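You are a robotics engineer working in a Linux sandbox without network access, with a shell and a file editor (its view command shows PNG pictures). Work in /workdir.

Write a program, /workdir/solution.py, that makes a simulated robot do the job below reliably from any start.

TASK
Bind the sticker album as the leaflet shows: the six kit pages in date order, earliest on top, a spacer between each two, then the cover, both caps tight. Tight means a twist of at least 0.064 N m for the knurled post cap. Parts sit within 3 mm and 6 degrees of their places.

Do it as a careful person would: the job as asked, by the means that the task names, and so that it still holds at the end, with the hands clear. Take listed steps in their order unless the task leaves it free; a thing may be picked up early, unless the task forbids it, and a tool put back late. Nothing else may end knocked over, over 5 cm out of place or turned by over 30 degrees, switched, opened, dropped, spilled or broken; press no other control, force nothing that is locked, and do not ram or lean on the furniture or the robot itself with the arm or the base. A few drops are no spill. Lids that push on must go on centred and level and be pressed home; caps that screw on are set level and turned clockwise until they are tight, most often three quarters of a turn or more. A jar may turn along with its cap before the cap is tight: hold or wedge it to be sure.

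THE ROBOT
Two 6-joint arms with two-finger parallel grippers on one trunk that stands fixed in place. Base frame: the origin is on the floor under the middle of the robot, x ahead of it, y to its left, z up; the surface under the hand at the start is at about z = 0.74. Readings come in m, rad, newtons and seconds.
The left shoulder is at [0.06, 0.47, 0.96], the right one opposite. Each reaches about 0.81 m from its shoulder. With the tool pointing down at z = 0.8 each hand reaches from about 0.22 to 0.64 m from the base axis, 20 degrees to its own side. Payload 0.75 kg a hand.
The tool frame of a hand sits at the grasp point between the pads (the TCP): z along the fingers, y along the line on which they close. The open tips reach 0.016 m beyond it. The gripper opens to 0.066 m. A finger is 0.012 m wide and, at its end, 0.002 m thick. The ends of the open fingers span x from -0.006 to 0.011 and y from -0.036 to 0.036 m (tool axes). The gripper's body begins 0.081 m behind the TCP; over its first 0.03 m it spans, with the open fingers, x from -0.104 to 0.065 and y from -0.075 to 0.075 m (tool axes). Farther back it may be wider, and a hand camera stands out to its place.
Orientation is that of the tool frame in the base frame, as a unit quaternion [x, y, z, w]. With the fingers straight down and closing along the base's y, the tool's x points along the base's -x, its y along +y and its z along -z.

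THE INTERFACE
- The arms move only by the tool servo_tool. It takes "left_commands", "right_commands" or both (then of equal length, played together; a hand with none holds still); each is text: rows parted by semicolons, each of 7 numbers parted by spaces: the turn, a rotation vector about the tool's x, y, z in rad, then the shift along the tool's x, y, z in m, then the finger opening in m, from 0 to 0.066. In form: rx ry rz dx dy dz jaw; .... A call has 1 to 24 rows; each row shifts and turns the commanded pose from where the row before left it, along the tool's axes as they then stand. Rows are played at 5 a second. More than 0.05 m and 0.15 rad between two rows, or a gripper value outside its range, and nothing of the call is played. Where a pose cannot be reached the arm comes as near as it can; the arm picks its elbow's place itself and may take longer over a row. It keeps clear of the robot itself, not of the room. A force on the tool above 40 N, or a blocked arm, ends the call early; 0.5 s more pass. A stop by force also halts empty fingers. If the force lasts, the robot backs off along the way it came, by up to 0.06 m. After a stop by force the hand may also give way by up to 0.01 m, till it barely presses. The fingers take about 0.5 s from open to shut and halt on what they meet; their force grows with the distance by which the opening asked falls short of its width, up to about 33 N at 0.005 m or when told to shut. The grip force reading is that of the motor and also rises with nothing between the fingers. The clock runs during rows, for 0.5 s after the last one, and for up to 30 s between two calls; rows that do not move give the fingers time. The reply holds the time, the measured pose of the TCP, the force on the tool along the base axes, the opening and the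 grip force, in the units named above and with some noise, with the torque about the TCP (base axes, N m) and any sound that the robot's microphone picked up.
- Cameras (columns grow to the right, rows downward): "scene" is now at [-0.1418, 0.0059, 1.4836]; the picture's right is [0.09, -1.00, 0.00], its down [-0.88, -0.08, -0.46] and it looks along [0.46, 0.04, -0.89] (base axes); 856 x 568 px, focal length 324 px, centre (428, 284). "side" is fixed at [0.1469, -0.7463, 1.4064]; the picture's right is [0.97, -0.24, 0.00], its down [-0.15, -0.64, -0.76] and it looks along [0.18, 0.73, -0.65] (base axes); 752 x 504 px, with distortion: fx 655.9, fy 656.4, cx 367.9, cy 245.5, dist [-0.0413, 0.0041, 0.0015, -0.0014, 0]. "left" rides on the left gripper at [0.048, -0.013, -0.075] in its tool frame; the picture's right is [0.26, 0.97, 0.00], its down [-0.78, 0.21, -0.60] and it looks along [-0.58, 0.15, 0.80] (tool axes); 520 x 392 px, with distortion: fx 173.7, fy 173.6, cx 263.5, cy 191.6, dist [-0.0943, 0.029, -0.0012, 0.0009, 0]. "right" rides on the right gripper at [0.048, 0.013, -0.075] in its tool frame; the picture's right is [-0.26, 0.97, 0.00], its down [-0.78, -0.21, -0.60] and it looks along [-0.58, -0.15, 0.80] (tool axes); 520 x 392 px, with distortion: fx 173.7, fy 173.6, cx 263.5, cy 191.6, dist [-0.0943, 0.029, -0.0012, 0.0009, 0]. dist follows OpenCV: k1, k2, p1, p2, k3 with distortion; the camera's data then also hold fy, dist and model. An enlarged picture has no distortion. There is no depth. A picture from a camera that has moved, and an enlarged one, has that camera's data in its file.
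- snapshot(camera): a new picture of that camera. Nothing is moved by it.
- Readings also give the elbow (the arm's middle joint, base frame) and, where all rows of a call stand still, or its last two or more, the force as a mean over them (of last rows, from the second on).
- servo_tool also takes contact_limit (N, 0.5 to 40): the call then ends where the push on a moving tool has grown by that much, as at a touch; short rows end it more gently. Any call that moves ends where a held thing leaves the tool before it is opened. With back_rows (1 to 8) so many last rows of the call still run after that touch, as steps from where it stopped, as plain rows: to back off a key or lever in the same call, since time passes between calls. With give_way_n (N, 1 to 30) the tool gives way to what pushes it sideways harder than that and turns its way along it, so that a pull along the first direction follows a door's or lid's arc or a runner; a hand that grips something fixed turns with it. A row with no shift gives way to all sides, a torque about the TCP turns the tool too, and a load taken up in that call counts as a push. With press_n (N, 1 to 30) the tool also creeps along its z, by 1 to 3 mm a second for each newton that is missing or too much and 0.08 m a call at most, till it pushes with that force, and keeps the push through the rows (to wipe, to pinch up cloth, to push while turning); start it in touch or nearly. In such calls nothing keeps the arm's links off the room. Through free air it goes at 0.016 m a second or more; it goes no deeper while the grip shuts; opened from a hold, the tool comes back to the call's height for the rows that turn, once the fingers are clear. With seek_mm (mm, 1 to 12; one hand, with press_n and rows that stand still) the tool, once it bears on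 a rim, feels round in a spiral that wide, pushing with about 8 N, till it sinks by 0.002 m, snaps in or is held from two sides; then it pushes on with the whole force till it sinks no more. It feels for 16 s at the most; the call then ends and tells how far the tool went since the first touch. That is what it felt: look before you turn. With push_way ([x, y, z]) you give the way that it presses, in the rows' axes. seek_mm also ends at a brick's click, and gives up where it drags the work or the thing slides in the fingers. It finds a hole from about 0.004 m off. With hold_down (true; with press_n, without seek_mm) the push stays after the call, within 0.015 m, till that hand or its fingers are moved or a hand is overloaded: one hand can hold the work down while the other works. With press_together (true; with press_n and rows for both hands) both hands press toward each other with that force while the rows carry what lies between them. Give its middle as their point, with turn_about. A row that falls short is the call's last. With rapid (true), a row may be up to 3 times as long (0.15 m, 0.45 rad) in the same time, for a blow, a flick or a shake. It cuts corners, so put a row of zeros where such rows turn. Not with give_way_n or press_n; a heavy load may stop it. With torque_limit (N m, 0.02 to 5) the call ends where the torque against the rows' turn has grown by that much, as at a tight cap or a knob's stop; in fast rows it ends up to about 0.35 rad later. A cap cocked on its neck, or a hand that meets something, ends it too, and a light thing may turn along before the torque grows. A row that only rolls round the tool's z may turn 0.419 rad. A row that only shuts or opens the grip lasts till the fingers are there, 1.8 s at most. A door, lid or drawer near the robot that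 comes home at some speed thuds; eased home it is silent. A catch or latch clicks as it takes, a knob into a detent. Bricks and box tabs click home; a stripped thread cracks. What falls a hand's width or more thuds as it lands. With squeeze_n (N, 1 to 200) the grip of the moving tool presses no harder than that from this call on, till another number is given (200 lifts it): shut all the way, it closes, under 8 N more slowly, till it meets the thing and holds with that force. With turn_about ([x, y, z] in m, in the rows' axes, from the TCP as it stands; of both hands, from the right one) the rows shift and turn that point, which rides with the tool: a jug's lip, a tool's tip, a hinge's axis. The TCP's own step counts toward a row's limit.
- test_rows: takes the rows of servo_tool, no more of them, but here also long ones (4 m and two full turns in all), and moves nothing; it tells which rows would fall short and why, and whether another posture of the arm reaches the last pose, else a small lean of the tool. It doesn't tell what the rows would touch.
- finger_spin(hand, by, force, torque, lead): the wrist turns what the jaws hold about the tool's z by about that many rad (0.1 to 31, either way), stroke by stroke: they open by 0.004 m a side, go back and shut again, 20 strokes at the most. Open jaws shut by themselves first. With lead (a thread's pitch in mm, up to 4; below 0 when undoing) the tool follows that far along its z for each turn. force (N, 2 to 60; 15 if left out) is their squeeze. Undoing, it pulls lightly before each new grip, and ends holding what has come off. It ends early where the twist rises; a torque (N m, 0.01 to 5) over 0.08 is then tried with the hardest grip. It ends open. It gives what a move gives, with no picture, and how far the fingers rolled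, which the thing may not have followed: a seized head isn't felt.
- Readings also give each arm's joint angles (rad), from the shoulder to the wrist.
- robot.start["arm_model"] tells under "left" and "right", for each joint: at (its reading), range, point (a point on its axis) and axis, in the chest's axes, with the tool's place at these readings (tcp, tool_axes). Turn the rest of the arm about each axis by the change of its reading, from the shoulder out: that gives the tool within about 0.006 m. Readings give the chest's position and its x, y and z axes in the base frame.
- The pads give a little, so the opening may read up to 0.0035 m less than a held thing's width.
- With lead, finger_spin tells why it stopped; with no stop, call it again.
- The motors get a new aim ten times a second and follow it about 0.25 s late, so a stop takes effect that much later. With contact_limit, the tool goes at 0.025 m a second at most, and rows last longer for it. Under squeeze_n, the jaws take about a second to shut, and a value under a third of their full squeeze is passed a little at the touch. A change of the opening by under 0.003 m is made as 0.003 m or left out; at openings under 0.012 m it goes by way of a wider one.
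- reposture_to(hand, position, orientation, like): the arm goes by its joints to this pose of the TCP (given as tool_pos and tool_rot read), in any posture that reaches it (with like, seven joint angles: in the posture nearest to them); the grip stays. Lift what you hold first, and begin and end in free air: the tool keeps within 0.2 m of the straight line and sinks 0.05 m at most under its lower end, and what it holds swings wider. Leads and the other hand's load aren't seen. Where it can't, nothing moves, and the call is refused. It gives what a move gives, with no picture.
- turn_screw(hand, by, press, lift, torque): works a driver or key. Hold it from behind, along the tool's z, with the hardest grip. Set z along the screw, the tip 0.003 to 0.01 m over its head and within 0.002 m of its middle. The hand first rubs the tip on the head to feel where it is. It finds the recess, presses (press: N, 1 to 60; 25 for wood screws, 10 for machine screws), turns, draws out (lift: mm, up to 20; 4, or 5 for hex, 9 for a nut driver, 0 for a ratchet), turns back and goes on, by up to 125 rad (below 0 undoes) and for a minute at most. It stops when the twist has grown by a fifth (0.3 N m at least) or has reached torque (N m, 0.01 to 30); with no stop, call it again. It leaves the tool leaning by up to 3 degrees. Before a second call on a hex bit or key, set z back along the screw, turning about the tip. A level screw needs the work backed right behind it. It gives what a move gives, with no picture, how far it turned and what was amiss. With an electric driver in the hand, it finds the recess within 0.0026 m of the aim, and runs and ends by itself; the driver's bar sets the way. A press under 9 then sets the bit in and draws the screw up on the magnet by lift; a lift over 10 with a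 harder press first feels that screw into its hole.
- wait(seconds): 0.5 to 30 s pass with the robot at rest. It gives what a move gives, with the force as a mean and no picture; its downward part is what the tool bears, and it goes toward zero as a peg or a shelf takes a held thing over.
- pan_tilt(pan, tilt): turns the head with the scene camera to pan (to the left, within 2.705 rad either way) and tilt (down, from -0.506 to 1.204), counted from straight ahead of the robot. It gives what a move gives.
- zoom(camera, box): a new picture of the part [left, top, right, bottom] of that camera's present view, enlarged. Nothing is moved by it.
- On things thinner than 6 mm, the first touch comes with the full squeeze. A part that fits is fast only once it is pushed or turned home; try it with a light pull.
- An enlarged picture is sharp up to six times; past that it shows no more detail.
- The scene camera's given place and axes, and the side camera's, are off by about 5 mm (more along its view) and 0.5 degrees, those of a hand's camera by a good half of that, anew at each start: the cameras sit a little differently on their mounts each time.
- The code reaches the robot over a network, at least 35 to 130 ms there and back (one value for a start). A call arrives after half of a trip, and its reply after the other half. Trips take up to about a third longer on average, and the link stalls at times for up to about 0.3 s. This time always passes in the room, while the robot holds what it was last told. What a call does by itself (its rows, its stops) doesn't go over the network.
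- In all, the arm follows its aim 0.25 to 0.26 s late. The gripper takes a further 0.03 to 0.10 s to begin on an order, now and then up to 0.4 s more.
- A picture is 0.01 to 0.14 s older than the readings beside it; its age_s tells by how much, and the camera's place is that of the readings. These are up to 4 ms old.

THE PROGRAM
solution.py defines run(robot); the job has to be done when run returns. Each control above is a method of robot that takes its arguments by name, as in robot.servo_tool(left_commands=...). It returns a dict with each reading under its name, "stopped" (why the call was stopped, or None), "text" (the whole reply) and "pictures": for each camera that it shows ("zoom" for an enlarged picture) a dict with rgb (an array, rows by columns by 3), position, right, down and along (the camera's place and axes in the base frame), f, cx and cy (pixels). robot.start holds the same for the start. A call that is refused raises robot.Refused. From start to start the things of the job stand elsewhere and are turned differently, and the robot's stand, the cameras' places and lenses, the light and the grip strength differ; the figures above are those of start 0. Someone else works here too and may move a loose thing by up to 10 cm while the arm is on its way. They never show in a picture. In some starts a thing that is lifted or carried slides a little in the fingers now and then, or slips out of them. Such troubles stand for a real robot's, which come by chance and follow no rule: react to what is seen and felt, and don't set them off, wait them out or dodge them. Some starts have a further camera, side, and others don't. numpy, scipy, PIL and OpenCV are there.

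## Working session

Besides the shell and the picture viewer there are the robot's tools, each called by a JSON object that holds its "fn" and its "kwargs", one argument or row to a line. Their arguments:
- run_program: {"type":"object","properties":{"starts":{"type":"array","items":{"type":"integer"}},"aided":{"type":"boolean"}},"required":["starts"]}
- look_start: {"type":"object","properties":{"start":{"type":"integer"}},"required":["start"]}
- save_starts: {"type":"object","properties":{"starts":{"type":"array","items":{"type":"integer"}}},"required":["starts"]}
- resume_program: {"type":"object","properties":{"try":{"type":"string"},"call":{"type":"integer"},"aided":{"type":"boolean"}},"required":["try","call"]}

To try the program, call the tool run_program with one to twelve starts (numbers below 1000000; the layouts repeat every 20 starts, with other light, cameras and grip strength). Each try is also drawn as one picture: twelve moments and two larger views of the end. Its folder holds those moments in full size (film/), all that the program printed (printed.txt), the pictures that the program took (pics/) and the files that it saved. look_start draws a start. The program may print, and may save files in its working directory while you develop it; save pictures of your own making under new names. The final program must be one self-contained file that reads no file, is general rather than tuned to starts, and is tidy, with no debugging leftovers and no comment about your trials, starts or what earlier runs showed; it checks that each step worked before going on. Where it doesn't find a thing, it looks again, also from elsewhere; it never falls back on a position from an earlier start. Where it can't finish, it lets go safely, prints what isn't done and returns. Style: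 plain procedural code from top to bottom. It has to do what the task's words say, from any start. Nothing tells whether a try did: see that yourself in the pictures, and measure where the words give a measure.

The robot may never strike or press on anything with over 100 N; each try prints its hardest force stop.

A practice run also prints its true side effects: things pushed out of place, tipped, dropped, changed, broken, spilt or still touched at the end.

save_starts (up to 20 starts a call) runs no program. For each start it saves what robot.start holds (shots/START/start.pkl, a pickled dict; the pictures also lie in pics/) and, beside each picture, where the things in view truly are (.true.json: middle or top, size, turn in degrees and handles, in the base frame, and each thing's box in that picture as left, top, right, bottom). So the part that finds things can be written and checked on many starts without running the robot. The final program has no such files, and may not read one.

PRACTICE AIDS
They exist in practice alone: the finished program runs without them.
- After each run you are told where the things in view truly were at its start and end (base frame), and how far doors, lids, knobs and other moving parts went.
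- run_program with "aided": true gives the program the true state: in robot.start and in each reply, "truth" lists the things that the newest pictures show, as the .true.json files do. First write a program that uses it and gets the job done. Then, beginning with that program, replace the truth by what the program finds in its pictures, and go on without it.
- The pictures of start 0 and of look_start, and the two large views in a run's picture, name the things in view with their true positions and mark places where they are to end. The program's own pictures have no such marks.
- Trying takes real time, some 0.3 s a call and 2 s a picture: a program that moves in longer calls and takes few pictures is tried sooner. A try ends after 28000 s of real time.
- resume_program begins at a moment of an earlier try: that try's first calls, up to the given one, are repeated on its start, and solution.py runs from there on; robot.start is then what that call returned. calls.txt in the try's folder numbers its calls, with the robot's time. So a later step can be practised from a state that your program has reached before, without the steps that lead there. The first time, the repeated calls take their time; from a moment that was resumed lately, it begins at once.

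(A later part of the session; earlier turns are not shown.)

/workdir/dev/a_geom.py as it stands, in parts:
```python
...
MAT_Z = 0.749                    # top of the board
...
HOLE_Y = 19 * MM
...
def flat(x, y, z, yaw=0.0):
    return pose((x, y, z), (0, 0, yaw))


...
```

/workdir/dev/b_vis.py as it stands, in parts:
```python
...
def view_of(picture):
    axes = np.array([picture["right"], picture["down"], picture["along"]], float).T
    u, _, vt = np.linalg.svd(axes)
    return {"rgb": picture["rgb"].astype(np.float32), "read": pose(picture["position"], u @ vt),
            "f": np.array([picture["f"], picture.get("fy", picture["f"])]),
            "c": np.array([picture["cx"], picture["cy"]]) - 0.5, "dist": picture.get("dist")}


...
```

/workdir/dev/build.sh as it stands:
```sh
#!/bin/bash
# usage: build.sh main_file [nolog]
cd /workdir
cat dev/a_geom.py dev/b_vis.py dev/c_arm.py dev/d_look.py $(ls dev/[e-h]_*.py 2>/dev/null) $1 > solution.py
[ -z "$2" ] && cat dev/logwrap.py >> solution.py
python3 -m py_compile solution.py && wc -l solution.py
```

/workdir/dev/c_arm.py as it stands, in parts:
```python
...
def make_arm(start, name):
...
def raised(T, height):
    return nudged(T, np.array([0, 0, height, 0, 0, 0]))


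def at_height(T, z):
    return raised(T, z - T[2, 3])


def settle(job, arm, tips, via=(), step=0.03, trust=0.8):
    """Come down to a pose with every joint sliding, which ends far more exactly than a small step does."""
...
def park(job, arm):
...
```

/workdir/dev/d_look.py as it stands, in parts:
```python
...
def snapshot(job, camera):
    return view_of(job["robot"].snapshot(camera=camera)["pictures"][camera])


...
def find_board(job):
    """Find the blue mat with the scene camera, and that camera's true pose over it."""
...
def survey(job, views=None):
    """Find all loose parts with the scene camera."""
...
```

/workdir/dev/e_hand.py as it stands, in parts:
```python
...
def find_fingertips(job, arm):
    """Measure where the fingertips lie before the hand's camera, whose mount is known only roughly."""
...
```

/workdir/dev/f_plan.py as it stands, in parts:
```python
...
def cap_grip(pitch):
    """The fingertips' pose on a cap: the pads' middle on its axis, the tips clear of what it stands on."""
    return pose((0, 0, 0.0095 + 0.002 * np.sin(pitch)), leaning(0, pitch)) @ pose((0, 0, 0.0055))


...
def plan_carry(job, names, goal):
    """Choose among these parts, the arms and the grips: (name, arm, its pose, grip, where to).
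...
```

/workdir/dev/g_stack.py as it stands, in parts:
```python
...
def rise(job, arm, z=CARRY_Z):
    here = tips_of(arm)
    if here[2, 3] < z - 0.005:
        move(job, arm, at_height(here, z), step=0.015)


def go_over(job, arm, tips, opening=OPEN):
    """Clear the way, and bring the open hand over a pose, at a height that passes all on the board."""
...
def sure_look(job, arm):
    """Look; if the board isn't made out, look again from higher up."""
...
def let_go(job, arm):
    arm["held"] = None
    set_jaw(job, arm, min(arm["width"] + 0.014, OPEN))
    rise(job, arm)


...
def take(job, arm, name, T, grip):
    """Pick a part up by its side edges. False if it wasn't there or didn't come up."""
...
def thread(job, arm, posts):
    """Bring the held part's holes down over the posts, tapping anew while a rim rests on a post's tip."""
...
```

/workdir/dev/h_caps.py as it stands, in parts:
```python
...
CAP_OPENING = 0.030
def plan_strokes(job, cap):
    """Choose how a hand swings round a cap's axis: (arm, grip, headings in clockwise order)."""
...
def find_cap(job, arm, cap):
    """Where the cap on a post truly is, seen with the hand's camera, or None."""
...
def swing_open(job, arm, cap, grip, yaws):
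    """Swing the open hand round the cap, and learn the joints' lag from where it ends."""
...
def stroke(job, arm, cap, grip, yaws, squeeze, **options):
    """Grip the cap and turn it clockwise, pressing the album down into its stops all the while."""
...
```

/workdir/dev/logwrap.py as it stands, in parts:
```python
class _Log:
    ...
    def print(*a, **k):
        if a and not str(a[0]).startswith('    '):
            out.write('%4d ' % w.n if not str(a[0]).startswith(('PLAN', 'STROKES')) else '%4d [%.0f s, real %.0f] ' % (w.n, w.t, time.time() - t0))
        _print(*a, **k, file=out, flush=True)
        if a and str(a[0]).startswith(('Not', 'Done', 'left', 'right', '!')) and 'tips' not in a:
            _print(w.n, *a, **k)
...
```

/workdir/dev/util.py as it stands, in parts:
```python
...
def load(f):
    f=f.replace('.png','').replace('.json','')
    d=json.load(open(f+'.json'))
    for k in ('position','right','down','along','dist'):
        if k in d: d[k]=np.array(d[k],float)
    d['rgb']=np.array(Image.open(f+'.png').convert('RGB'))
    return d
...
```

```bash
cd /workdir; grep "stroke \|truth\|angle\|Not" runs/019_start0/debug.txt | cut -c1-170 | tail -32; echo; grep "stroke \|truth\|angle\|Not" runs/019_start6/debug.txt | cut -c1-170 | tail -72; tail -12 runs/019_start14/debug.txt | cut -c1-200
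```

```text
  96   angle 105 None
  96 stroke 8 squeeze 10 limit 0.04 turns 2.34
  99   angle 105 None
  99 stroke 9 squeeze 10 limit 0.04 turns 2.63
 102   truth [('knurled', [0.519, -0.045, 0.789], 75.0, 0), ('album b', [0.44, -0.064, 0.769], -90.0, 0)]
 103   angle 105 None
 106   truth [('knurled', [0.519, -0.045, 0.789], 75.0, 0), ('album b', [0.44, -0.064, 0.769], -90.0, 0)]
 106 stroke 10 squeeze 10 limit 0.04 turns 2.92
 109   angle 105 None
 109 stroke 11 squeeze 10 limit 0.04 turns 3.21
 112   angle 105 None
 112 stroke 12 squeeze 10 limit 0.04 turns 3.51
 115   truth [('knurled', [0.519, -0.045, 0.788], 122.0, 0), ('album b', [0.44, -0.064, 0.769], -90.0, 0)]
 116   angle 105 None
 119   truth [('knurled', [0.519, -0.045, 0.788], 122.0, 0), ('album b', [0.44, -0.064, 0.769], -90.0, 0)]
 119 stroke 13 squeeze 10 limit 0.04 turns 3.80
 122   truth [('knurled', [0.519, -0.045, 0.788], 56.0, 0), ('album b', [0.44, -0.064, 0.769], -90.0, 0)]
 123   angle 105 None
 126   truth [('knurled', [0.519, -0.045, 0.788], 56.0, 0), ('album b', [0.44, -0.064, 0.769], -90.0, 0)]
 126 stroke 14 squeeze 10 limit 0.04 turns 4.09
 129   truth [('knurled', [0.519, -0.045, 0.788], 54.0, 0), ('album b', [0.44, -0.064, 0.769], -90.0, 0)]
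 130   angle 105 None
 133   truth [('knurled', [0.519, -0.045, 0.788], 54.0, 0), ('album b', [0.44, -0.064, 0.769], -90.0, 0)]
 133 stroke 15 squeeze 10 limit 0.04 turns 4.38
 136   truth [('knurled', [0.519, -0.046, 0.788], 49.0, 0), ('album b', [0.44, -0.064, 0.769], -90.0, 0)]
 137   angle 106 None
 140   truth [('knurled', [0.519, -0.045, 0.788], 49.0, 0), ('album b', [0.44, -0.064, 0.769], -90.0, 0)]
 140 stroke 16 squeeze 6 limit 0.05 turns 4.68
 143   truth [('knurled', [0.519, -0.044, 0.797], 51.0, 5), ('album b', [0.442, -0.063, 0.774], -88.0, 5)]
 144   angle 1 stopped in row 4 (right hand): the torque grew by the amount asked; the commanded pose is now the measured one
 147   truth [('knurled', [0.52, -0.042, 0.791], 51.0, 1), ('album b', [0.442, -0.063, 0.771], -89.0, 1)]
 147 Not found or lifted

  84 stroke 6 squeeze 10 limit 0.04 turns 2.50
  87   truth [('knurled', [0.519, -0.132, 0.789], 147.0, 0), ('album b', [0.44, -0.114, 0.769], -90.0, 0)]
  88   angle 150 None
  91   truth [('knurled', [0.519, -0.132, 0.789], 147.0, 0), ('album b', [0.44, -0.114, 0.769], -90.0, 0)]
  91 stroke 7 squeeze 10 limit 0.04 turns 2.92
  94   angle 150 None
  94 stroke 8 squeeze 10 limit 0.04 turns 3.33
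  97   angle 150 None
  97 stroke 9 squeeze 10 limit 0.04 turns 3.75
 100   truth [('knurled', [0.519, -0.132, 0.788], 98.0, 0), ('album b', [0.44, -0.114, 0.769], -90.0, 0)]
 101   angle 150 None
 104   truth [('knurled', [0.519, -0.132, 0.788], 98.0, 0), ('album b', [0.44, -0.114, 0.769], -90.0, 0)]
 104 stroke 10 squeeze 10 limit 0.04 turns 4.17
 107   truth [('knurled', [0.518, -0.132, 0.788], 42.0, 0), ('album b', [0.439, -0.113, 0.769], -90.0, 0)]
 108   angle 150 None
 111   truth [('knurled', [0.518, -0.132, 0.788], 42.0, 0), ('album b', [0.439, -0.113, 0.769], -90.0, 0)]
 111 stroke 11 squeeze 6 limit 0.05 turns 4.58
 114   truth [('knurled', [0.518, -0.133, 0.788], 42.0, 0), ('album b', [0.439, -0.114, 0.769], -90.0, 0)]
 115   angle 29 None
 118   truth [('knurled', [0.518, -0.133, 0.788], 42.0, 0), ('album b', [0.439, -0.114, 0.769], -90.0, 0)]
 118 stroke 12 squeeze 10 limit 0.05 turns 4.66
 121   truth [('knurled', [0.518, -0.132, 0.788], 42.0, 0), ('album b', [0.439, -0.113, 0.769], -90.0, 0)]
 122   angle 29 None
 125   truth [('knurled', [0.518, -0.132, 0.788], 42.0, 0), ('album b', [0.439, -0.113, 0.769], -90.0, 0)]
 125 stroke 13 squeeze 10 limit 0.08 turns 4.74
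 128   truth [('knurled', [0.519, -0.132, 0.788], 43.0, 0), ('album b', [0.44, -0.114, 0.769], -90.0, 0)]
 129   angle 29 None
 132   truth [('knurled', [0.519, -0.132, 0.788], 43.0, 0), ('album b', [0.44, -0.114, 0.769], -90.0, 0)]
 132 stroke 14 squeeze 10 limit 0.12 turns 4.82
 135   truth [('knurled', [0.519, -0.132, 0.788], 43.0, 0), ('album b', [0.44, -0.114, 0.769], -90.0, 0)]
 136   angle 29 None
 139   truth [('knurled', [0.519, -0.132, 0.788], 43.0, 0), ('album b', [0.44, -0.114, 0.769], -90.0, 0)]
 139 stroke 15 squeeze 10 limit None turns 4.90
 142   truth [('knurled', [0.519, -0.132, 0.788], 43.0, 0), ('album b', [0.44, -0.113, 0.769], -90.0, 0)]
 143   angle 29 None
 146   truth [('knurled', [0.519, -0.132, 0.788], 43.0, 0), ('album b', [0.44, -0.113, 0.769], -90.0, 0)]
 146 stroke 16 squeeze 14 limit 0.12 turns 4.98
 149   truth [('knurled', [0.519, -0.132, 0.788], 42.0, 0), ('album b', [0.44, -0.113, 0.769], -90.0, 0)]
 150   angle 29 None
 153   truth [('knurled', [0.519, -0.132, 0.788], 42.0, 0), ('album b', [0.44, -0.113, 0.769], -90.0, 0)]
 153 stroke 17 squeeze 14 limit 0.16 turns 5.06
 156   truth [('knurled', [0.519, -0.132, 0.788], 43.0, 0), ('album b', [0.44, -0.113, 0.769], -90.0, 0)]
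 157   angle 29 None
 160   truth [('knurled', [0.519, -0.132, 0.788], 43.0, 0), ('album b', [0.44, -0.113, 0.769], -90.0, 0)]
 160 stroke 18 squeeze 14 limit None turns 5.14
 163   truth [('knurled', [0.519, -0.132, 0.788], 43.0, 0), ('album b', [0.44, -0.114, 0.769], -90.0, 0)]
 164   angle 29 None
 167   truth [('knurled', [0.519, -0.132, 0.788], 43.0, 0), ('album b', [0.44, -0.114, 0.769], -90.0, 0)]
 167 stroke 19 squeeze 20 limit 0.16 turns 5.22
 170   truth [('knurled', [0.519, -0.132, 0.788], 42.0, 0), ('album b', [0.44, -0.113, 0.769], -90.0, 0)]
 171   angle 28 None
 174   truth [('knurled', [0.519, -0.132, 0.788], 42.0, 0), ('album b', [0.44, -0.113, 0.769], -90.0, 0)]
 174 stroke 20 squeeze 20 limit 0.25 turns 5.30
 177   truth [('knurled', [0.519, -0.132, 0.788], 42.0, 0), ('album b', [0.44, -0.113, 0.769], -90.0, 0)]
 178   angle 28 None
 181   truth [('knurled', [0.519, -0.132, 0.788], 42.0, 0), ('album b', [0.44, -0.113, 0.769], -90.0, 0)]
 181 stroke 21 squeeze 20 limit None turns 5.38
 184   truth [('knurled', [0.519, -0.132, 0.788], 42.0, 0), ('album b', [0.44, -0.113, 0.769], -90.0, 0)]
 185   angle 28 None
 188   truth [('knurled', [0.519, -0.132, 0.788], 42.0, 0), ('album b', [0.44, -0.113, 0.769], -90.0, 0)]
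 188 stroke 22 squeeze 200 limit 0.25 turns 5.45
 191   truth [('knurled', [0.519, -0.132, 0.788], 30.0, 0), ('album b', [0.44, -0.113, 0.769], -90.0, 0)]
 192   angle 28 None
 195   truth [('knurled', [0.519, -0.132, 0.788], 30.0, 0), ('album b', [0.44, -0.113, 0.769], -90.0, 0)]
 195 stroke 23 squeeze 200 limit 0.4 turns 5.53
 198   truth [('knurled', [0.519, -0.132, 0.788], 30.0, 0), ('album b', [0.44, -0.113, 0.769], -90.0, 0)]
 199   angle 28 None
 202   truth [('knurled', [0.519, -0.132, 0.788], 30.0, 0), ('album b', [0.44, -0.113, 0.769], -90.0, 0)]
 202 stroke 24 squeeze 200 limit None turns 5.61
 205   truth [('knurled', [0.519, -0.132, 0.788], 30.0, 0), ('album b', [0.44, -0.113, 0.769], -90.0, 0)]
 206   angle 28 None
 209   truth [('knurled', [0.519, -0.132, 0.788], 30.0, 0), ('album b', [0.44, -0.113, 0.769], -90.0, 0)]
  45 TAP cap 1 0 0.0045 [ 0.4 -1.  36.  -0.   0.   0.1] [-0.1  0.  35.5  0.3  0.5  0.1] [ 5.2 -4.2  0.2]
  45 thread True
  47 [57 s, real 111] STROKES left pitch 44 from 0 to -85 worst 2.2
  50   look left 0.61 True 0 (0, [(30, 29), (17, 14)]) moved [ 0.8  3.2 -0.6  0.1  0.5  0.1] sd [0.2  0.13 0.11 0.09 0.16 0.08]
  52   look left 0.64 False 0 (0, [(30, 29), (22, 18)]) moved [-0.1  0.  -0.3  0.1  0.1  0.2] sd [0.14 0.09 0.08 0.07 0.13 0.08]
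  54   open [-1.8  1.6 -3.1  0.8 -0.1  0.2] [  3. -10.  25. -11. -13.   0.] [-7.2  5.2  1.4] [-0.05 -0.03  0.09] 28.8
  55   look left 0.30 False 8 (2, [(108, 34), (32, 23)]) moved [-0.2 -0.5  0.2 -1.1 -0.6  0.1] sd [0.09 0.17 0.14 0.08 0.05 0.06]
  56   cap 0.76 [-0.47  0.35 34.78  0.32  0.69 -0.  ]
  57   open [-0.7 -0.7 -3.1  0.2  0.2 -0.4] [ 0.  5. -2.  4. -3. -8.] [-5.4  7.   1.3] [-0.07 -0.06 -0.05] 28.8
  58   look left 0.67 False 0 (0, [(33, 32), (24, 20)]) moved [ 0.1 -0.2 -0.   0.   0.1  0. ] sd [0.08 0.07 0.06 0.05 0.09 0.06]
  59   cap 0.30 [-0.63 -0.14 34.69  0.54 -0.98  0.  ]
END sim 70 real 133
```

```bash
cd /workdir; grep "stroke \|turned" runs/019_start6/debug.txt | cut -c1-170 | paste - - | cut -c1-200; python3 - <<'E'
import pickle
st,L=pickle.load(open('runs/019_start0/log.pkl','rb'))
for n,name,kw,r in L:
    if n in(141,142): print(n,name,{k:(v if k[-8:]!='commands' else v[:400]) for k,v in kw.items()},r['text'][:900])
st,L=pickle.load(open('runs/019_start6/log.pkl','rb'))
for n,name,kw,r in L:
    if name=='servo_tool' and n>98 and 'squeeze_n' in kw: print(n,kw['squeeze_n'],r['right_grip_force'],r['right_gripper_width'],end=' -> ')
    elif name=='servo_tool' and n>98 and r['right_gripper_width']<0.02: print(r['right_grip_force'],r['right_gripper_width'],r.get('sound'), [k for k in r if 'sound' in k])
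E
```

```text
  54 stroke 0 squeeze 10 limit 0.04 turns 0.00	  56   turned [-0.1  0.2 -6.4 -0.  -0.2 -0.3] [  1.   7.   8.  -3. -17.   8.] [-5.7 -5.5  3.1] [ 0.07 -0.07  0.02] 14.5
  61 stroke 1 squeeze 10 limit 0.04 turns 0.42	  63   turned [-0.9  1.1 -8.1 -0.  -0.4 -0.1] [  4.   6.  17.  -6. -27.  10.] [-5.1 -5.3  2.6] [ 0.01 -0.08  0.06] 14.5
  68 stroke 2 squeeze 10 limit 0.04 turns 0.83	  70   turned [-0.2  0.5 -7.2  0.  -0.5  0.3] [  3.   3.  20.  -7. -30.   2.] [-5.  -6.9  2.7] [ 0.02 -0.04  0.06] 14.5
  71 stroke 3 squeeze 10 limit 0.04 turns 1.25	  73   turned [-0.2  0.5 -6.7 -0.1 -0.2  0. ] [  2.  10.   5.  -4. -15.   5.] [-5.1 -6.6  3.9] [ 0.06 -0.04  0.05] 14.5
  78 stroke 4 squeeze 10 limit 0.04 turns 1.67	  80   turned [-0.6  1.  -7.5 -0.3 -0.1 -0.1] [  4.  13.   1.  -5. -12.   7.] [-4.7 -6.8  3.3] [ 0.08 -0.07  0.04] 14.5
  81 stroke 5 squeeze 10 limit 0.04 turns 2.08	  83   turned [-0.3  0.7 -6.7  0.  -0.6 -0.1] [  4.   2.  20.  -7. -29.   9.] [-4.7 -6.3  3.7] [-0.01  0.02  0.04] 14.5
  84 stroke 6 squeeze 10 limit 0.04 turns 2.50	  86   turned [ 0.   0.3 -6.9 -0.  -0.3 -0.1] [  2.   7.  11.  -4. -21.   6.] [-6.1 -6.6  4.7] [0.04 0.01 0.02] 14.5
  91 stroke 7 squeeze 10 limit 0.04 turns 2.92	  93   turned [ 0.   0.4 -6.1 -0.1 -0.5  0.3] [  3.   3.  16.  -8. -25.   2.] [-6.1 -7.   4.6] [-0.01 -0.05  0.04] 14.5
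  94 stroke 8 squeeze 10 limit 0.04 turns 3.33	  96   turned [ 0.2  0.4 -6.7 -0.1 -0.2 -0.2] [  2.  10.   3.  -4. -14.   8.] [-4.1 -5.2  6. ] [-0.02  0.15  0.01] 14.5
  97 stroke 9 squeeze 10 limit 0.04 turns 3.75	  99   turned [ 0.7  0.8 -4.9 -0.1 -0.6  0.2] [  3.   4.   9.  -8. -20.   3.] [-7.2 -7.3  4.8] [ 0.   -0.04  0.01] 15.2
 104 stroke 10 squeeze 10 limit 0.04 turns 4.17	 106   turned [-1.6  2.4 -9.1  0.  -0.1  0. ] [  6.  12.   7.  -2. -21.   7.] [-3.5 -4.4  0.9] [-0.03  0.07  0.02] 15.2
 111 stroke 11 squeeze 6 limit 0.05 turns 4.58	 113   turned [ 0.9  1.2 -7.9  0.  -0.6 -0.1] [  3.  10.   8.  -7. -27.   6.] [ 5.   2.  -1.7] [ 0.04 -0.11  0.02] 14.5
 118 stroke 12 squeeze 10 limit 0.05 turns 4.66	 120   turned [ 1.4  2.1 -5.3  0.2 -0.4 -0.2] [  2.  10.  -1.  -2. -17.   6.] [7.  3.7 2.6] [-0.05  0.11  0.02] 14.5
 125 stroke 13 squeeze 10 limit 0.08 turns 4.74	 127   turned [ 1.6  2.  -5.4  0.  -0.4 -0. ] [  3.  14.  -7.  -4. -12.   4.] [5.5 2.6 0.5] [-0.06  0.03  0.03] 14.5
 132 stroke 14 squeeze 10 limit 0.12 turns 4.82	 134   turned [ 1.5  2.  -5.9  0.2 -0.6 -0. ] [  2.  10.   2.  -3. -22.   3.] [5.8 3.5 0.6] [-0.03  0.05  0.01] 14.5
 139 stroke 15 squeeze 10 limit None turns 4.90	 141   turned [ 1.6  2.5 -5.7  0.1 -0.5 -0.2] [  4.  13.  -6.  -5. -15.   8.] [8.2 4.7 2.8] [-0.07  0.06  0.02] 14.5
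 146 stroke 16 squeeze 14 limit 0.12 turns 4.98	 148   turned [ 1.7  2.2 -5.4  0.1 -0.8 -0. ] [  4.   9.   2.  -7. -23.   6.] [8.  4.6 2.3] [-0.09  0.07  0.07] 14.5
 153 stroke 17 squeeze 14 limit 0.16 turns 5.06	 155   turned [ 1.8  1.7 -4.5  0.  -0.7 -0. ] [  3.   8.   0.  -7. -18.   6.] [ 2.1 -0.3 -0.9] [ 0.1  -0.04  0.02] 14.5
 160 stroke 18 squeeze 14 limit None turns 5.14	 162   turned [ 1.7  2.1 -3.9  0.2 -0.7 -0. ] [  3.   6.   1.  -5. -19.   5.] [6.6 2.7 2.5] [-0.01  0.03  0.06] 15.0
 167 stroke 19 squeeze 20 limit 0.16 turns 5.22	 169   turned [ 2.3  2.3 -3.   0.3 -0.9  0.3] [  3.   3.   4.  -5. -24.  -1.] [7.3 3.  3.1] [-0.06  0.1   0.04] 15.0
 174 stroke 20 squeeze 20 limit 0.25 turns 5.30	 176   turned [ 2.   2.2 -3.4  0.3 -0.7  0.5] [  2.   7.  -1.  -2. -18.  -7.] [6.5 3.  3. ] [-0.06  0.1   0.08] 15.0
 181 stroke 21 squeeze 20 limit None turns 5.38	 183   turned [ 1.9  2.1 -3.1  0.2 -0.7  0.4] [  3.   6.  -0.  -5. -18.  -3.] [6.4 3.2 3.1] [-0.08  0.06  0.03] 15.0
 188 stroke 22 squeeze 200 limit 0.25 turns 5.45	 190   turned [ 1.6  1.8 -0.6  0.2 -0.9  0.2] [  3.  -2.   6.  -7. -18.   1.] [5.3 2.  5.6] [-0.09  0.1   0.03] 15.0
 195 stroke 23 squeeze 200 limit 0.4 turns 5.53	 197   turned [ 2.2  2.8 -1.   0.2 -0.9  0.4] [  4.   3.  -1.  -7. -16.  -1.] [4.7 2.1 4.8] [-0.09  0.1   0.04] 15.0
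 202 stroke 24 squeeze 200 limit None turns 5.61	 204   turned [ 2.4  2.9 -0.9  0.4 -0.9  0.2] [  3.   2.   1.  -4. -20.  -1.] [6.2 3.7 4.7] [-0.09  0.11  0.07] 15.0
141 servo_tool {'right_commands': '0.0000000 0.0000000 0.0000000 0.0000000 0.0000000 0.0000000 0.0000000', 'squeeze_n': 6} time: 261.8
left_tool_pos: [0.2744, 0.498, 0.9794]
left_tool_rot: [-0.002, 1.0, 0.003, -0.002]
left_contact_force: [-0.5, 0.8, 0.1]
left_mean force: [0.19, 0.05, 0.04]
left_torque: [-0.01, 0.0, 0.01]
left_gripper_width: 0.0449
left_grip_force: 0.0
left_joint angles: [-0.126, -0.435, 0.0, 2.269, -0.005, 1.312, -0.122]
left_elbow: [-0.0121, 0.4609, 1.2572]
right_tool_pos: [0.5201, -0.0464, 0.8022]
right_tool_rot: [0.721, -0.634, -0.206, -0.188]
right_contact_force: [-2.0, -2.0, 4.5]
right_mean force: [-2.13, -1.41, 1.94]
right_torque: [0.04, 0.01, -0.01]
right_gripper_width: 0.0156
right_grip_force: 5.9
right_joint angles: [0.592, 1.007, 0.0, 0.901, 0.586, 1.031, -1.363]
right_elbow: [0.297, -0.3109, 1.0699]
right joints allow a turn about the tool's z of: [4.363, -1.571]
chest position: [-0.0002, -0.0, 0.96]
chest axes: [[1.0, 0.0, 0.0001], [0.0, 1.0, 0.0], [-0.0001, 0.0, 1.0]]
head pan, 
142 servo_tool {'right_commands': '0.0022746 -0.0063397 -0.0030196 0.0025635 0.0021116 0.0042249 0.0000000; 0.0000000 -0.0000000 -0.0000000 0.0022698 0.0010936 0.0020668 0.0000000; 0.0943419 -0.0103881 0.0943913 -0.0118897 -0.0029353 -0.0102203 0.0000000; 0.0649971 0.0010493 0.1035845 -0.0002016 0.0001494 0.0000614 0.0000000; 0.0648421 0.0010404 0.1037728 -0.0001988 0.0002065 0.0000648 0.0000000; 0.0647454 0.0011577 0.1039103 -0.00', 'torque_limit': 0.05} time: 263.1
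left_tool_pos: [0.2744, 0.4981, 0.9794]
left_tool_rot: [-0.002, 1.0, 0.003, -0.002]
left_contact_force: [-0.2, -0.2, 0.6]
left_torque: [-0.03, 0.02, 0.0]
left_gripper_width: 0.0449
left_grip_force: 0.1
left_joint angles: [-0.126, -0.435, 0.0, 2.269, -0.005, 1.312, -0.122]
left_elbow: [-0.0121, 0.4609, 1.2572]
right_tool_pos: [0.5201, -0.0449, 0.8029]
right_tool_rot: [0.716, -0.637, -0.203, -0.199]
right_contact_force: [-5.6, -3.4, -0.4]
right_torque: [-0.02, -0.11, -0.02]
right_gripper_width: 0.0156
right_grip_force: 5.8
right_joint angles: [0.595, 0.988, 0.0, 0.939, 0.599, 0.99, -1.372]
right_elbow: [0.295, -0.311, 1.0749]
right joints allow a turn about the tool's z of: [4.363, -1.571]
chest position: [-0.0001, -0.0, 0.96]
chest axes: [[1.0, 0.0, 0.0], [0.0, 1.0, 0.0], [0.0, 0.0, 1.0]]
head pan, tilt: [0.002, 0.92]
stopped in row 4 (right hand): the torque grew by the amoun
9.1 0.0152 None []
105 10 8.2 0.0155 -> 9.3 0.0152 None []
112 6 4.2 0.0158 -> 6.1 0.0145 None []
119 10 8.9 0.0155 -> 8.0 0.0145 None []
126 10 9.7 0.0155 -> 8.7 0.0145 None []
133 10 8.1 0.0155 -> 7.6 0.0145 None []
140 10 8.3 0.0155 -> 9.7 0.0145 None []
147 14 12.0 0.0155 -> 12.8 0.0145 None []
154 14 11.8 0.0155 -> 12.1 0.0145 None []
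161 14 11.0 0.0155 -> 12.9 0.015 None []
168 20 19.3 0.0152 -> 18.6 0.015 None []
175 20 19.6 0.0152 -> 18.8 0.015 None []
182 20 19.0 0.0152 -> 18.6 0.015 None []
189 200 33.2 0.015 -> 33.5 0.015 None []
196 200 32.8 0.0147 -> 33.0 0.015 None []
203 200 33.2 0.0147 -> 32.8 0.015 None []
```

```bash
cd /workdir; grep "STROKES\|stroke \|truth" runs/019_start6/debug.txt | cut -c1-120 | head -14;  grep "STROKES\|stroke \|truth" runs/019_start0/debug.txt | cut -c1-120 | head -8; grep "turned" runs/019_start0/debug.txt | cut -c1-170 | tail -7; python3 - <<'E'
import pickle
for run in ('019_start0','019_start6'):
  st,L=pickle.load(open('/workdir/runs/%s/log.pkl'%run,'rb'))
  last=None
  for n,name,kw,r in L[:62]:
    t=[(x['centre'],x['yaw']) for x in (r.get('truth') or []) if 'cap' in x['name'] and x['centre'][2]>0.78 and x['centre'][0]>0.5]
    if t and t!=last: print(n,t,end='; '); last=t
  print()
E
```

```text
  41 [50 s, real 99] STROKES right pitch 4 from 95 to -55 worst 1.0
  54 stroke 0 squeeze 10 limit 0.04 turns 0.00
  57   truth [('knurled', [0.519, -0.132, 0.791], -123.0, 0), ('album b', [0.44, -0.114, 0.769], -90.0, 0)]
  61   truth [('knurled', [0.519, -0.132, 0.791], -123.0, 0), ('album b', [0.44, -0.114, 0.769], -90.0, 0)]
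  61 stroke 1 squeeze 10 limit 0.04 turns 0.42
  64   truth [('knurled', [0.518, -0.132, 0.79], 103.0, 0), ('album b', [0.439, -0.113, 0.769], -90.0, 0)]
  68   truth [('knurled', [0.519, -0.132, 0.79], 103.0, 0), ('album b', [0.44, -0.113, 0.769], -90.0, 0)]
  68 stroke 2 squeeze 10 limit 0.04 turns 0.83
  71 stroke 3 squeeze 10 limit 0.04 turns 1.25
  74   truth [('knurled', [0.519, -0.132, 0.79], -167.0, 0), ('album b', [0.44, -0.114, 0.769], -90.0, 0)]
  78   truth [('knurled', [0.519, -0.132, 0.79], -167.0, 0), ('album b', [0.44, -0.114, 0.769], -90.0, 0)]
  78 stroke 4 squeeze 10 limit 0.04 turns 1.67
  81 stroke 5 squeeze 10 limit 0.04 turns 2.08
  84 stroke 6 squeeze 10 limit 0.04 turns 2.50
  45 [52 s, real 105] STROKES right pitch 32 from 95 to -10 worst 0.4
  56 stroke 0 squeeze 10 limit 0.04 turns 0.00
  59   truth [('knurled', [0.519, -0.045, 0.791], -60.0, 0), ('album b', [0.44, -0.064, 0.769], -90.0, 0)]
  63   truth [('knurled', [0.519, -0.045, 0.791], -60.0, 0), ('album b', [0.44, -0.064, 0.769], -90.0, 0)]
  63 stroke 1 squeeze 10 limit 0.04 turns 0.29
  66   truth [('knurled', [0.519, -0.045, 0.791], -165.0, 0), ('album b', [0.44, -0.064, 0.769], -90.0, 0)]
  70   truth [('knurled', [0.519, -0.045, 0.791], -165.0, 0), ('album b', [0.44, -0.064, 0.769], -90.0, 0)]
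  70 stroke 2 squeeze 10 limit 0.04 turns 0.58
 108   turned [ 1.5 -0.4 -0.9  0.6 -1.2 -0.2] [  1.  -7.  25. -26. -27.  34.] [-1.6 -2.9  5. ] [ 0.11 -0.07  0.08] 15.2
 111   turned [ 1.3 -0.1 -0.7  0.7 -1.  -0.3] [  0.  -8.  25. -21. -27.  31.] [-1.1 -3.4  4.5] [ 0.08 -0.01  0.07] 15.2
 114   turned [ 0.6 -1.2 -4.   0.4 -0.8 -0.5] [  1.  -1.  20. -21. -21.  33.] [-1.8 -4.4  2.9] [ 0.07 -0.07  0.1 ] 15.6
 121   turned [-0.1 -0.9 -3.5  0.6 -0.9 -0.2] [  2.  -8.  35. -24. -34.  37.] [-2.2 -3.2  3.8] [ 0.09 -0.03  0.09] 15.2
 128   turned [-0.8 -0.8 -4.8  0.6 -0.8 -0.3] [  2.  -6.  34. -21. -33.  38.] [-2.1 -4.6  3. ] [ 0.06 -0.02  0.08] 15.2
 135   turned [-2.8 -0.5 -7.8  0.4 -0.3 -0.6] [  4.   2.  26. -14. -23.  36.] [-2.5 -3.   1.1] [ 0.13 -0.07  0.07] 14.8
 142   turned [-1.8  2.1  0.8  0.5 -1.  27.1] [ -64.  132. -263.  132.  349. -507.] [-5.6 -3.4 -0.4] [-0.02 -0.11 -0.02] 15.6
24 [([0.514, -0.046, 0.819], 45.0)]; 26 [([0.515, -0.046, 0.819], 45.0)]; 27 [([0.517, -0.045, 0.802], 45.0)]; 28 [([0.517, -0.045, 0.801], 45.0)]; 30 [([0.518, -0.045, 0.797], 45.0)]; 33 [([0.518, -0.045, 0.798], 45.0)]; 36 [([0.517, -0.045, 0.8], 45.0)]; 37 [([0.519, -0.044, 0.799], 45.0)]; 38 [([0.518, -0.045, 0.797], 45.0)]; 41 [([0.518, -0.044, 0.792], 45.0)]; 44 [([0.519, -0.045, 0.791], 45.0)]; 57 [([0.519, -0.044, 0.791], 45.0)]; 58 [([0.519, -0.045, 0.791], -60.0)]; 
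24 [([0.516, -0.134, 0.819], 30.0)]; 26 [([0.517, -0.134, 0.819], 30.0)]; 27 [([0.517, -0.134, 0.803], 30.0)]; 30 [([0.519, -0.133, 0.799], 30.0)]; 31 [([0.518, -0.133, 0.798], 30.0)]; 33 [([0.517, -0.133, 0.797], 30.0)]; 34 [([0.519, -0.132, 0.797], 30.0)]; 37 [([0.518, -0.133, 0.791], 30.0)]; 55 [([0.519, -0.134, 0.791], 30.0)]; 56 [([0.519, -0.132, 0.791], -123.0)]; 62 [([0.519, -0.133, 0.791], -123.0)]; 
```

```bash
cd /workdir; cat > dev/exp12.py <<'E'


def TRUTH(job, arm):
    if job.get("watch"):
        job["robot"].snapshot(camera=arm["name"])
        print("  truth", [(t["name"][:7], t["centre"], t["yaw"], t["tilt"]) for t in job["robot"].truth or [] if "back" in t["name"] or "cap" in t["name"] and t["centre"][2] > 0.765])


def cap_test(job, side, spin):
    post = job["posts"] @ flat(0, side * HOLE_Y, 0)
    for _ in range(3):
        names = [n for n in job["parts"] if n.startswith("cap")]
        name, arm, T, grip, target = plan_carry(job, names, raised(post, 0.035))
        if take(job, arm, name, T, grip):
            break
        survey(job)
    ok = thread(job, arm, at_height(target, MAT_Z))
    print("thread", ok)
    if not ok:
        return
    cap = flat(*post[:2, 3], MAT_Z + 0.0352)
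    let_go(job, arm)
    arm, grip, yaws = plan_strokes(job, cap)
    if spin:
        grip, yaws = cap_grip(0), np.array([0.5, 0.5])
    first = flat(*cap[:3, 3], yaws[0]) @ grip
    go_over(job, arm, first, CAP_OPENING)
    sure_look(job, arm)
    settle(job, arm, raised(first, 0.012))
    sure_look(job, arm)
    settle(job, arm, first)
    job["watch"] = True
    TRUTH(job, arm)
    if spin:
        settle(job, arm, raised(first, -0.003), trust=0.5)
        for by, force, torque in [(22, 15, None), (6, 15, 0.02), (3, 15, 0.04), (3, 15, 0.064), (3, 15, 0.08), (3, 15, 0.1), (3, 15, 0.14), (3, 15, 0.2), (3, 30, 0.3), (3, 30, 0.6)]:
            r = job["robot"].finger_spin(hand=arm["name"], by=by, force=force, lead=0.8, **({"torque": torque} if torque else {}))
            print("spin", by, force, torque, r["stopped"], "|", [l for l in r["text"].split("\n") if not l.startswith(("left", "right_", "chest", "head", "time"))])
            TRUTH(job, arm)
        return
    for way in (1, -1):
        swing_open(job, arm, cap, grip, yaws[::way])
        find_cap(job, arm, cap)
    turned = 0
    for k in range(70):
        job["watch"] = k < 1 or k % 4 == 0 or turned > 3.6 * 2 * np.pi
        if turned > 4.7 * 2 * np.pi:
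            break
        squeeze = 200 if side > 0 or turned > 3.7 * 2 * np.pi else 18
        print("stroke", k, "squeeze", squeeze, "turns %.2f" % (turned / 2 / np.pi))
        stop, angle = stroke(job, arm, cap, grip, yaws, squeeze)
        turned += angle
        cap = at_height(cap, MAT_Z + 0.0352 - 0.0008 * min(turned / 2 / np.pi, 4))
        if job["watch"]:
            find_cap(job, arm, cap)
            TRUTH(job, arm)
    rise(job, arm)


def run(robot):
    np.set_printoptions(suppress=True, precision=3, linewidth=200)
    start = robot.start
    job = {"robot": robot, "arms": [make_arm(start, name) for name in ("left", "right")], "bound": {}, "parts": {}, "risers": [],
           "wide": {name: view_of(start["pictures"][name]) for name in ("left", "right")}}
    for arm in job["arms"]:
        park(job, arm)
        find_fingertips(job, arm)
    survey(job, find_board(job))
    x, y = job["board"][:2, 3]
    cap_test(job, -1 if y < -0.05 or y > 0.05 else 1, y < -0.05 and x < 0.41)
E
dev/build.sh dev/exp12.py; python3 dev/pic.py 019_start14 "55 56 58 59" 2>&1 | tail -3; cat dev/pic.py
```

```text
1438 solution.py
    F=replay.Fake(sys.argv[1]); cs=[int(x) for x in sys.argv[2].split(',')]
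                                    ~~~^^^
ValueError: invalid literal for int() with base 10: '55 56 58 59'
"""pic.py RUN calls(comma) [scale]: the pictures taken at these calls"""
import sys; sys.path.insert(0,'/workdir/dev'); import replay,util
F=replay.Fake(sys.argv[1]); cs=[int(x) for x in sys.argv[2].split(',')]
fs=[F.files[min(k for k in F.files if k>=c)] for c in cs]; print([f.split('/')[-1] for f in fs])
util.sheet(fs,min(len(fs),3),'tmp/a.png',float(sys.argv[3]) if len(sys.argv)>3 else 1)
```

{"fn": "run_program", "kwargs": {
  "starts": [6,0,14,18],
  "aided": true
}}

```text
start 6: the program ran to its end; ended at 231 s after 71 calls; force stops 0; side effects: album nut is still touched; picture: runs/020_start6/film.png
truly, at the start (base frame, m): green winter kit page middle [0.441, 0.15, 0.759], turned -90.0 degrees; spacer strip middle [0.29, 0.23, 0.758], turned -90.0 degrees; purple moon kit page middle [0.441, -0.29, 0.759], turned -90.0 degrees; spacer strip middle [0.29, 0.14, 0.758], turned -90.0 degrees; orange pumpkin kit page middle [0.441, -0.026, 0.759], turned -90.0 degrees; spacer strip middle [0.29, 0.05, 0.758], turned -90.0 degrees; brown acorn kit page middle [0.441, 0.238, 0.759], turned -90.0 degrees; spacer strip middle [0.29, -0.28, 0.758], turned -90.0 degrees; blue school kit page middle [0.441, -0.378, 0.759], turned -90.0 degrees; spacer strip middle [0.29, -0.37, 0.758], turned -90.0 degrees; red apple kit page middle [0.441, 0.062, 0.759], turned -90.0 degrees; album front cover middle [0.447, -0.202, 0.757], turned -90.0 degrees; knurled post cap middle [0.285, -0.079, 0.756], turned 90.0 degrees; knurled post cap middle [0.285, -0.149, 0.756], turned 90.0 degrees; album board middle [0.39, -0.07, 0.748], turned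 -90.0 degrees; album back cover middle [0.44, -0.114, 0.769], turned -90.0 degrees
truly, at the end (base frame, m): green winter kit page middle [0.441, 0.15, 0.759], turned -90.0 degrees; spacer strip middle [0.29, 0.23, 0.758], turned -90.0 degrees; purple moon kit page middle [0.441, -0.29, 0.759], turned -90.0 degrees; spacer strip middle [0.29, 0.14, 0.758], turned -90.0 degrees; orange pumpkin kit page middle [0.441, -0.026, 0.759], turned -90.0 degrees; spacer strip middle [0.29, 0.05, 0.758], turned -90.0 degrees; brown acorn kit page middle [0.441, 0.238, 0.759], turned -90.0 degrees; spacer strip middle [0.29, -0.28, 0.758], turned -90.0 degrees; blue school kit page middle [0.441, -0.378, 0.759], turned -90.0 degrees; spacer strip middle [0.29, -0.37, 0.758], turned -90.0 degrees; red apple kit page middle [0.441, 0.062, 0.759], turned -90.0 degrees; album front cover middle [0.447, -0.202, 0.757], turned -90.0 degrees; knurled post cap middle [0.525, -0.139, 0.793], turned -169.0 degrees; knurled post cap middle [0.285, -0.149, 0.756], turned 90.0 degrees; album back cover middle [0.454, -0.1, 0.772], turned -106.0 degrees; album board middle [0.39, -0.07, 0.748], turned -90.0 degrees

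start 0: the program ran to its end; ended at 239 s after 134 calls; force stops 0; side effects: none; picture: runs/020_start0/film.png
truly, at the start (base frame, m): green winter kit page middle [0.441, 0.2, 0.759], turned -90.0 degrees; spacer strip middle [0.29, 0.28, 0.758], turned -90.0 degrees; purple moon kit page middle [0.441, -0.24, 0.759], turned -90.0 degrees; spacer strip middle [0.29, 0.19, 0.758], turned -90.0 degrees; orange pumpkin kit page middle [0.441, 0.024, 0.759], turned -90.0 degrees; spacer strip middle [0.29, 0.1, 0.758], turned -90.0 degrees; brown acorn kit page middle [0.441, 0.288, 0.759], turned -90.0 degrees; spacer strip middle [0.29, -0.23, 0.758], turned -90.0 degrees; blue school kit page middle [0.441, -0.328, 0.759], turned -90.0 degrees; spacer strip middle [0.29, -0.32, 0.758], turned -90.0 degrees; red apple kit page middle [0.441, 0.112, 0.759], turned -90.0 degrees; album front cover middle [0.447, -0.152, 0.757], turned -90.0 degrees; knurled post cap middle [0.285, -0.029, 0.756], turned 90.0 degrees; knurled post cap middle [0.285, -0.099, 0.756], turned 90.0 degrees; album back cover middle [0.44, -0.064, 0.769], turned -90.0 degrees; album board middle [0.39, -0.02, 0.748], turned -90.0 degrees
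truly, at the end (base frame, m): green winter kit page middle [0.441, 0.2, 0.759], turned -90.0 degrees; spacer strip middle [0.29, 0.28, 0.758], turned -90.0 degrees; purple moon kit page middle [0.441, -0.24, 0.759], turned -90.0 degrees; spacer strip middle [0.29, 0.19, 0.758], turned -90.0 degrees; orange pumpkin kit page middle [0.441, 0.024, 0.759], turned -90.0 degrees; spacer strip middle [0.29, 0.1, 0.758], turned -90.0 degrees; brown acorn kit page middle [0.441, 0.288, 0.759], turned -90.0 degrees; spacer strip middle [0.29, -0.23, 0.758], turned -90.0 degrees; blue school kit page middle [0.441, -0.328, 0.759], turned -90.0 degrees; spacer strip middle [0.29, -0.32, 0.758], turned -90.0 degrees; red apple kit page middle [0.441, 0.112, 0.759], turned -90.0 degrees; album front cover middle [0.447, -0.152, 0.757], turned -90.0 degrees; knurled post cap middle [0.518, -0.045, 0.788], turned 43.0 degrees; knurled post cap middle [0.285, -0.099, 0.756], turned 90.0 degrees; album back cover middle [0.438, -0.062, 0.771], turned -92.0 degrees; album leaflet middle [0.672, -0.023, 0.873], turned -90.0 degrees

start 14: the program ran to its end; ended at 251 s after 169 calls; force stops 0; side effects: none; picture: runs/020_start14/film.png
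truly, at the start (base frame, m): green winter kit page middle [0.491, 0.25, 0.759], turned -90.0 degrees; spacer strip middle [0.34, 0.33, 0.758], turned -90.0 degrees; purple moon kit page middle [0.491, -0.19, 0.759], turned -90.0 degrees; spacer strip middle [0.34, 0.24, 0.758], turned -90.0 degrees; orange pumpkin kit page middle [0.491, 0.074, 0.759], turned -90.0 degrees; spacer strip middle [0.34, 0.15, 0.758], turned -90.0 degrees; brown acorn kit page middle [0.491, 0.338, 0.759], turned -90.0 degrees; spacer strip middle [0.34, -0.18, 0.758], turned -90.0 degrees; blue school kit page middle [0.491, -0.278, 0.759], turned -90.0 degrees; spacer strip middle [0.34, -0.27, 0.758], turned -90.0 degrees; red apple kit page middle [0.491, 0.162, 0.759], turned -90.0 degrees; album front cover middle [0.497, -0.102, 0.757], turned -90.0 degrees; knurled post cap middle [0.364, 0.012, 0.756], turned -49.0 degrees; knurled post cap middle [0.349, -0.05, 0.756], turned -134.0 degrees; album board middle [0.44, 0.03, 0.748], turned -90.0 degrees; album back cover middle [0.49, -0.014, 0.769], turned -90.0 degrees
truly, at the end (base frame, m): green winter kit page middle [0.491, 0.25, 0.759], turned -90.0 degrees; spacer strip middle [0.34, 0.33, 0.758], turned -90.0 degrees; purple moon kit page middle [0.491, -0.19, 0.759], turned -90.0 degrees; spacer strip middle [0.34, 0.24, 0.758], turned -90.0 degrees; orange pumpkin kit page middle [0.516, 0.094, 0.761], turned -122.0 degrees; spacer strip middle [0.34, 0.15, 0.758], turned -90.0 degrees; brown acorn kit page middle [0.491, 0.338, 0.759], turned -90.0 degrees; spacer strip middle [0.34, -0.18, 0.758], turned -90.0 degrees; blue school kit page middle [0.491, -0.278, 0.759], turned -90.0 degrees; spacer strip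 middle [0.34, -0.27, 0.758], turned -90.0 degrees; red apple kit page middle [0.495, 0.169, 0.759], turned -96.0 degrees; album front cover middle [0.497, -0.102, 0.757], turned -90.0 degrees; knurled post cap middle [0.364, 0.012, 0.756], turned -49.0 degrees; knurled post cap middle [0.566, -0.003, 0.79], turned 148.0 degrees; album back cover middle [0.5, 0.046, 0.775], turned -140.0 degrees; album board middle [0.44, 0.03, 0.748], turned -90.0 degrees

start 18: the program ran to its end; ended at 288 s after 202 calls; force stops 0; side effects: none; picture: runs/020_start18/film.png
truly, at the start (base frame, m): green winter kit page middle [0.541, 0.3, 0.759], turned -90.0 degrees; spacer strip middle [0.39, 0.38, 0.758], turned -90.0 degrees; purple moon kit page middle [0.541, -0.14, 0.759], turned -90.0 degrees; spacer strip middle [0.39, 0.29, 0.758], turned -90.0 degrees; orange pumpkin kit page middle [0.541, 0.124, 0.759], turned -90.0 degrees; spacer strip middle [0.39, 0.2, 0.758], turned -90.0 degrees; brown acorn kit page middle [0.541, 0.388, 0.759], turned -90.0 degrees; spacer strip middle [0.39, -0.13, 0.758], turned -90.0 degrees; blue school kit page middle [0.541, -0.228, 0.759], turned -90.0 degrees; spacer strip middle [0.39, -0.22, 0.758], turned -90.0 degrees; red apple kit page middle [0.541, 0.212, 0.759], turned -90.0 degrees; album front cover middle [0.547, -0.052, 0.757], turned -90.0 degrees; knurled post cap middle [0.385, 0.071, 0.756], turned 90.0 degrees; knurled post cap middle [0.385, 0.001, 0.756], turned 90.0 degrees; album board middle [0.49, 0.08, 0.748], turned -90.0 degrees; album back cover middle [0.54, 0.036, 0.769], turned -90.0 degrees
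truly, at the end (base frame, m): green winter kit page middle [0.541, 0.3, 0.759], turned -90.0 degrees; spacer strip middle [0.39, 0.38, 0.758], turned -90.0 degrees; purple moon kit page middle [0.541, -0.14, 0.759], turned -90.0 degrees; spacer strip middle [0.39, 0.29, 0.758], turned -90.0 degrees; orange pumpkin kit page middle [0.541, 0.124, 0.759], turned -90.0 degrees; spacer strip middle [0.39, 0.2, 0.758], turned -90.0 degrees; brown acorn kit page middle [0.541, 0.388, 0.759], turned -90.0 degrees; spacer strip middle [0.39, -0.13, 0.758], turned -90.0 degrees; blue school kit page middle [0.541, -0.228, 0.759], turned -90.0 degrees; spacer strip middle [0.39, -0.22, 0.758], turned -90.0 degrees; red apple kit page middle [0.541, 0.212, 0.759], turned -90.0 degrees; album front cover middle [0.547, -0.052, 0.757], turned -90.0 degrees; knurled post cap middle [0.385, 0.071, 0.756], turned 90.0 degrees; knurled post cap middle [0.577, -0.004, 0.791], turned 144.0 degrees; album back cover middle [0.504, 0.031, 0.771], turned -102.0 degrees; album board middle [0.49, 0.08, 0.748], turned -90.0 degrees
```

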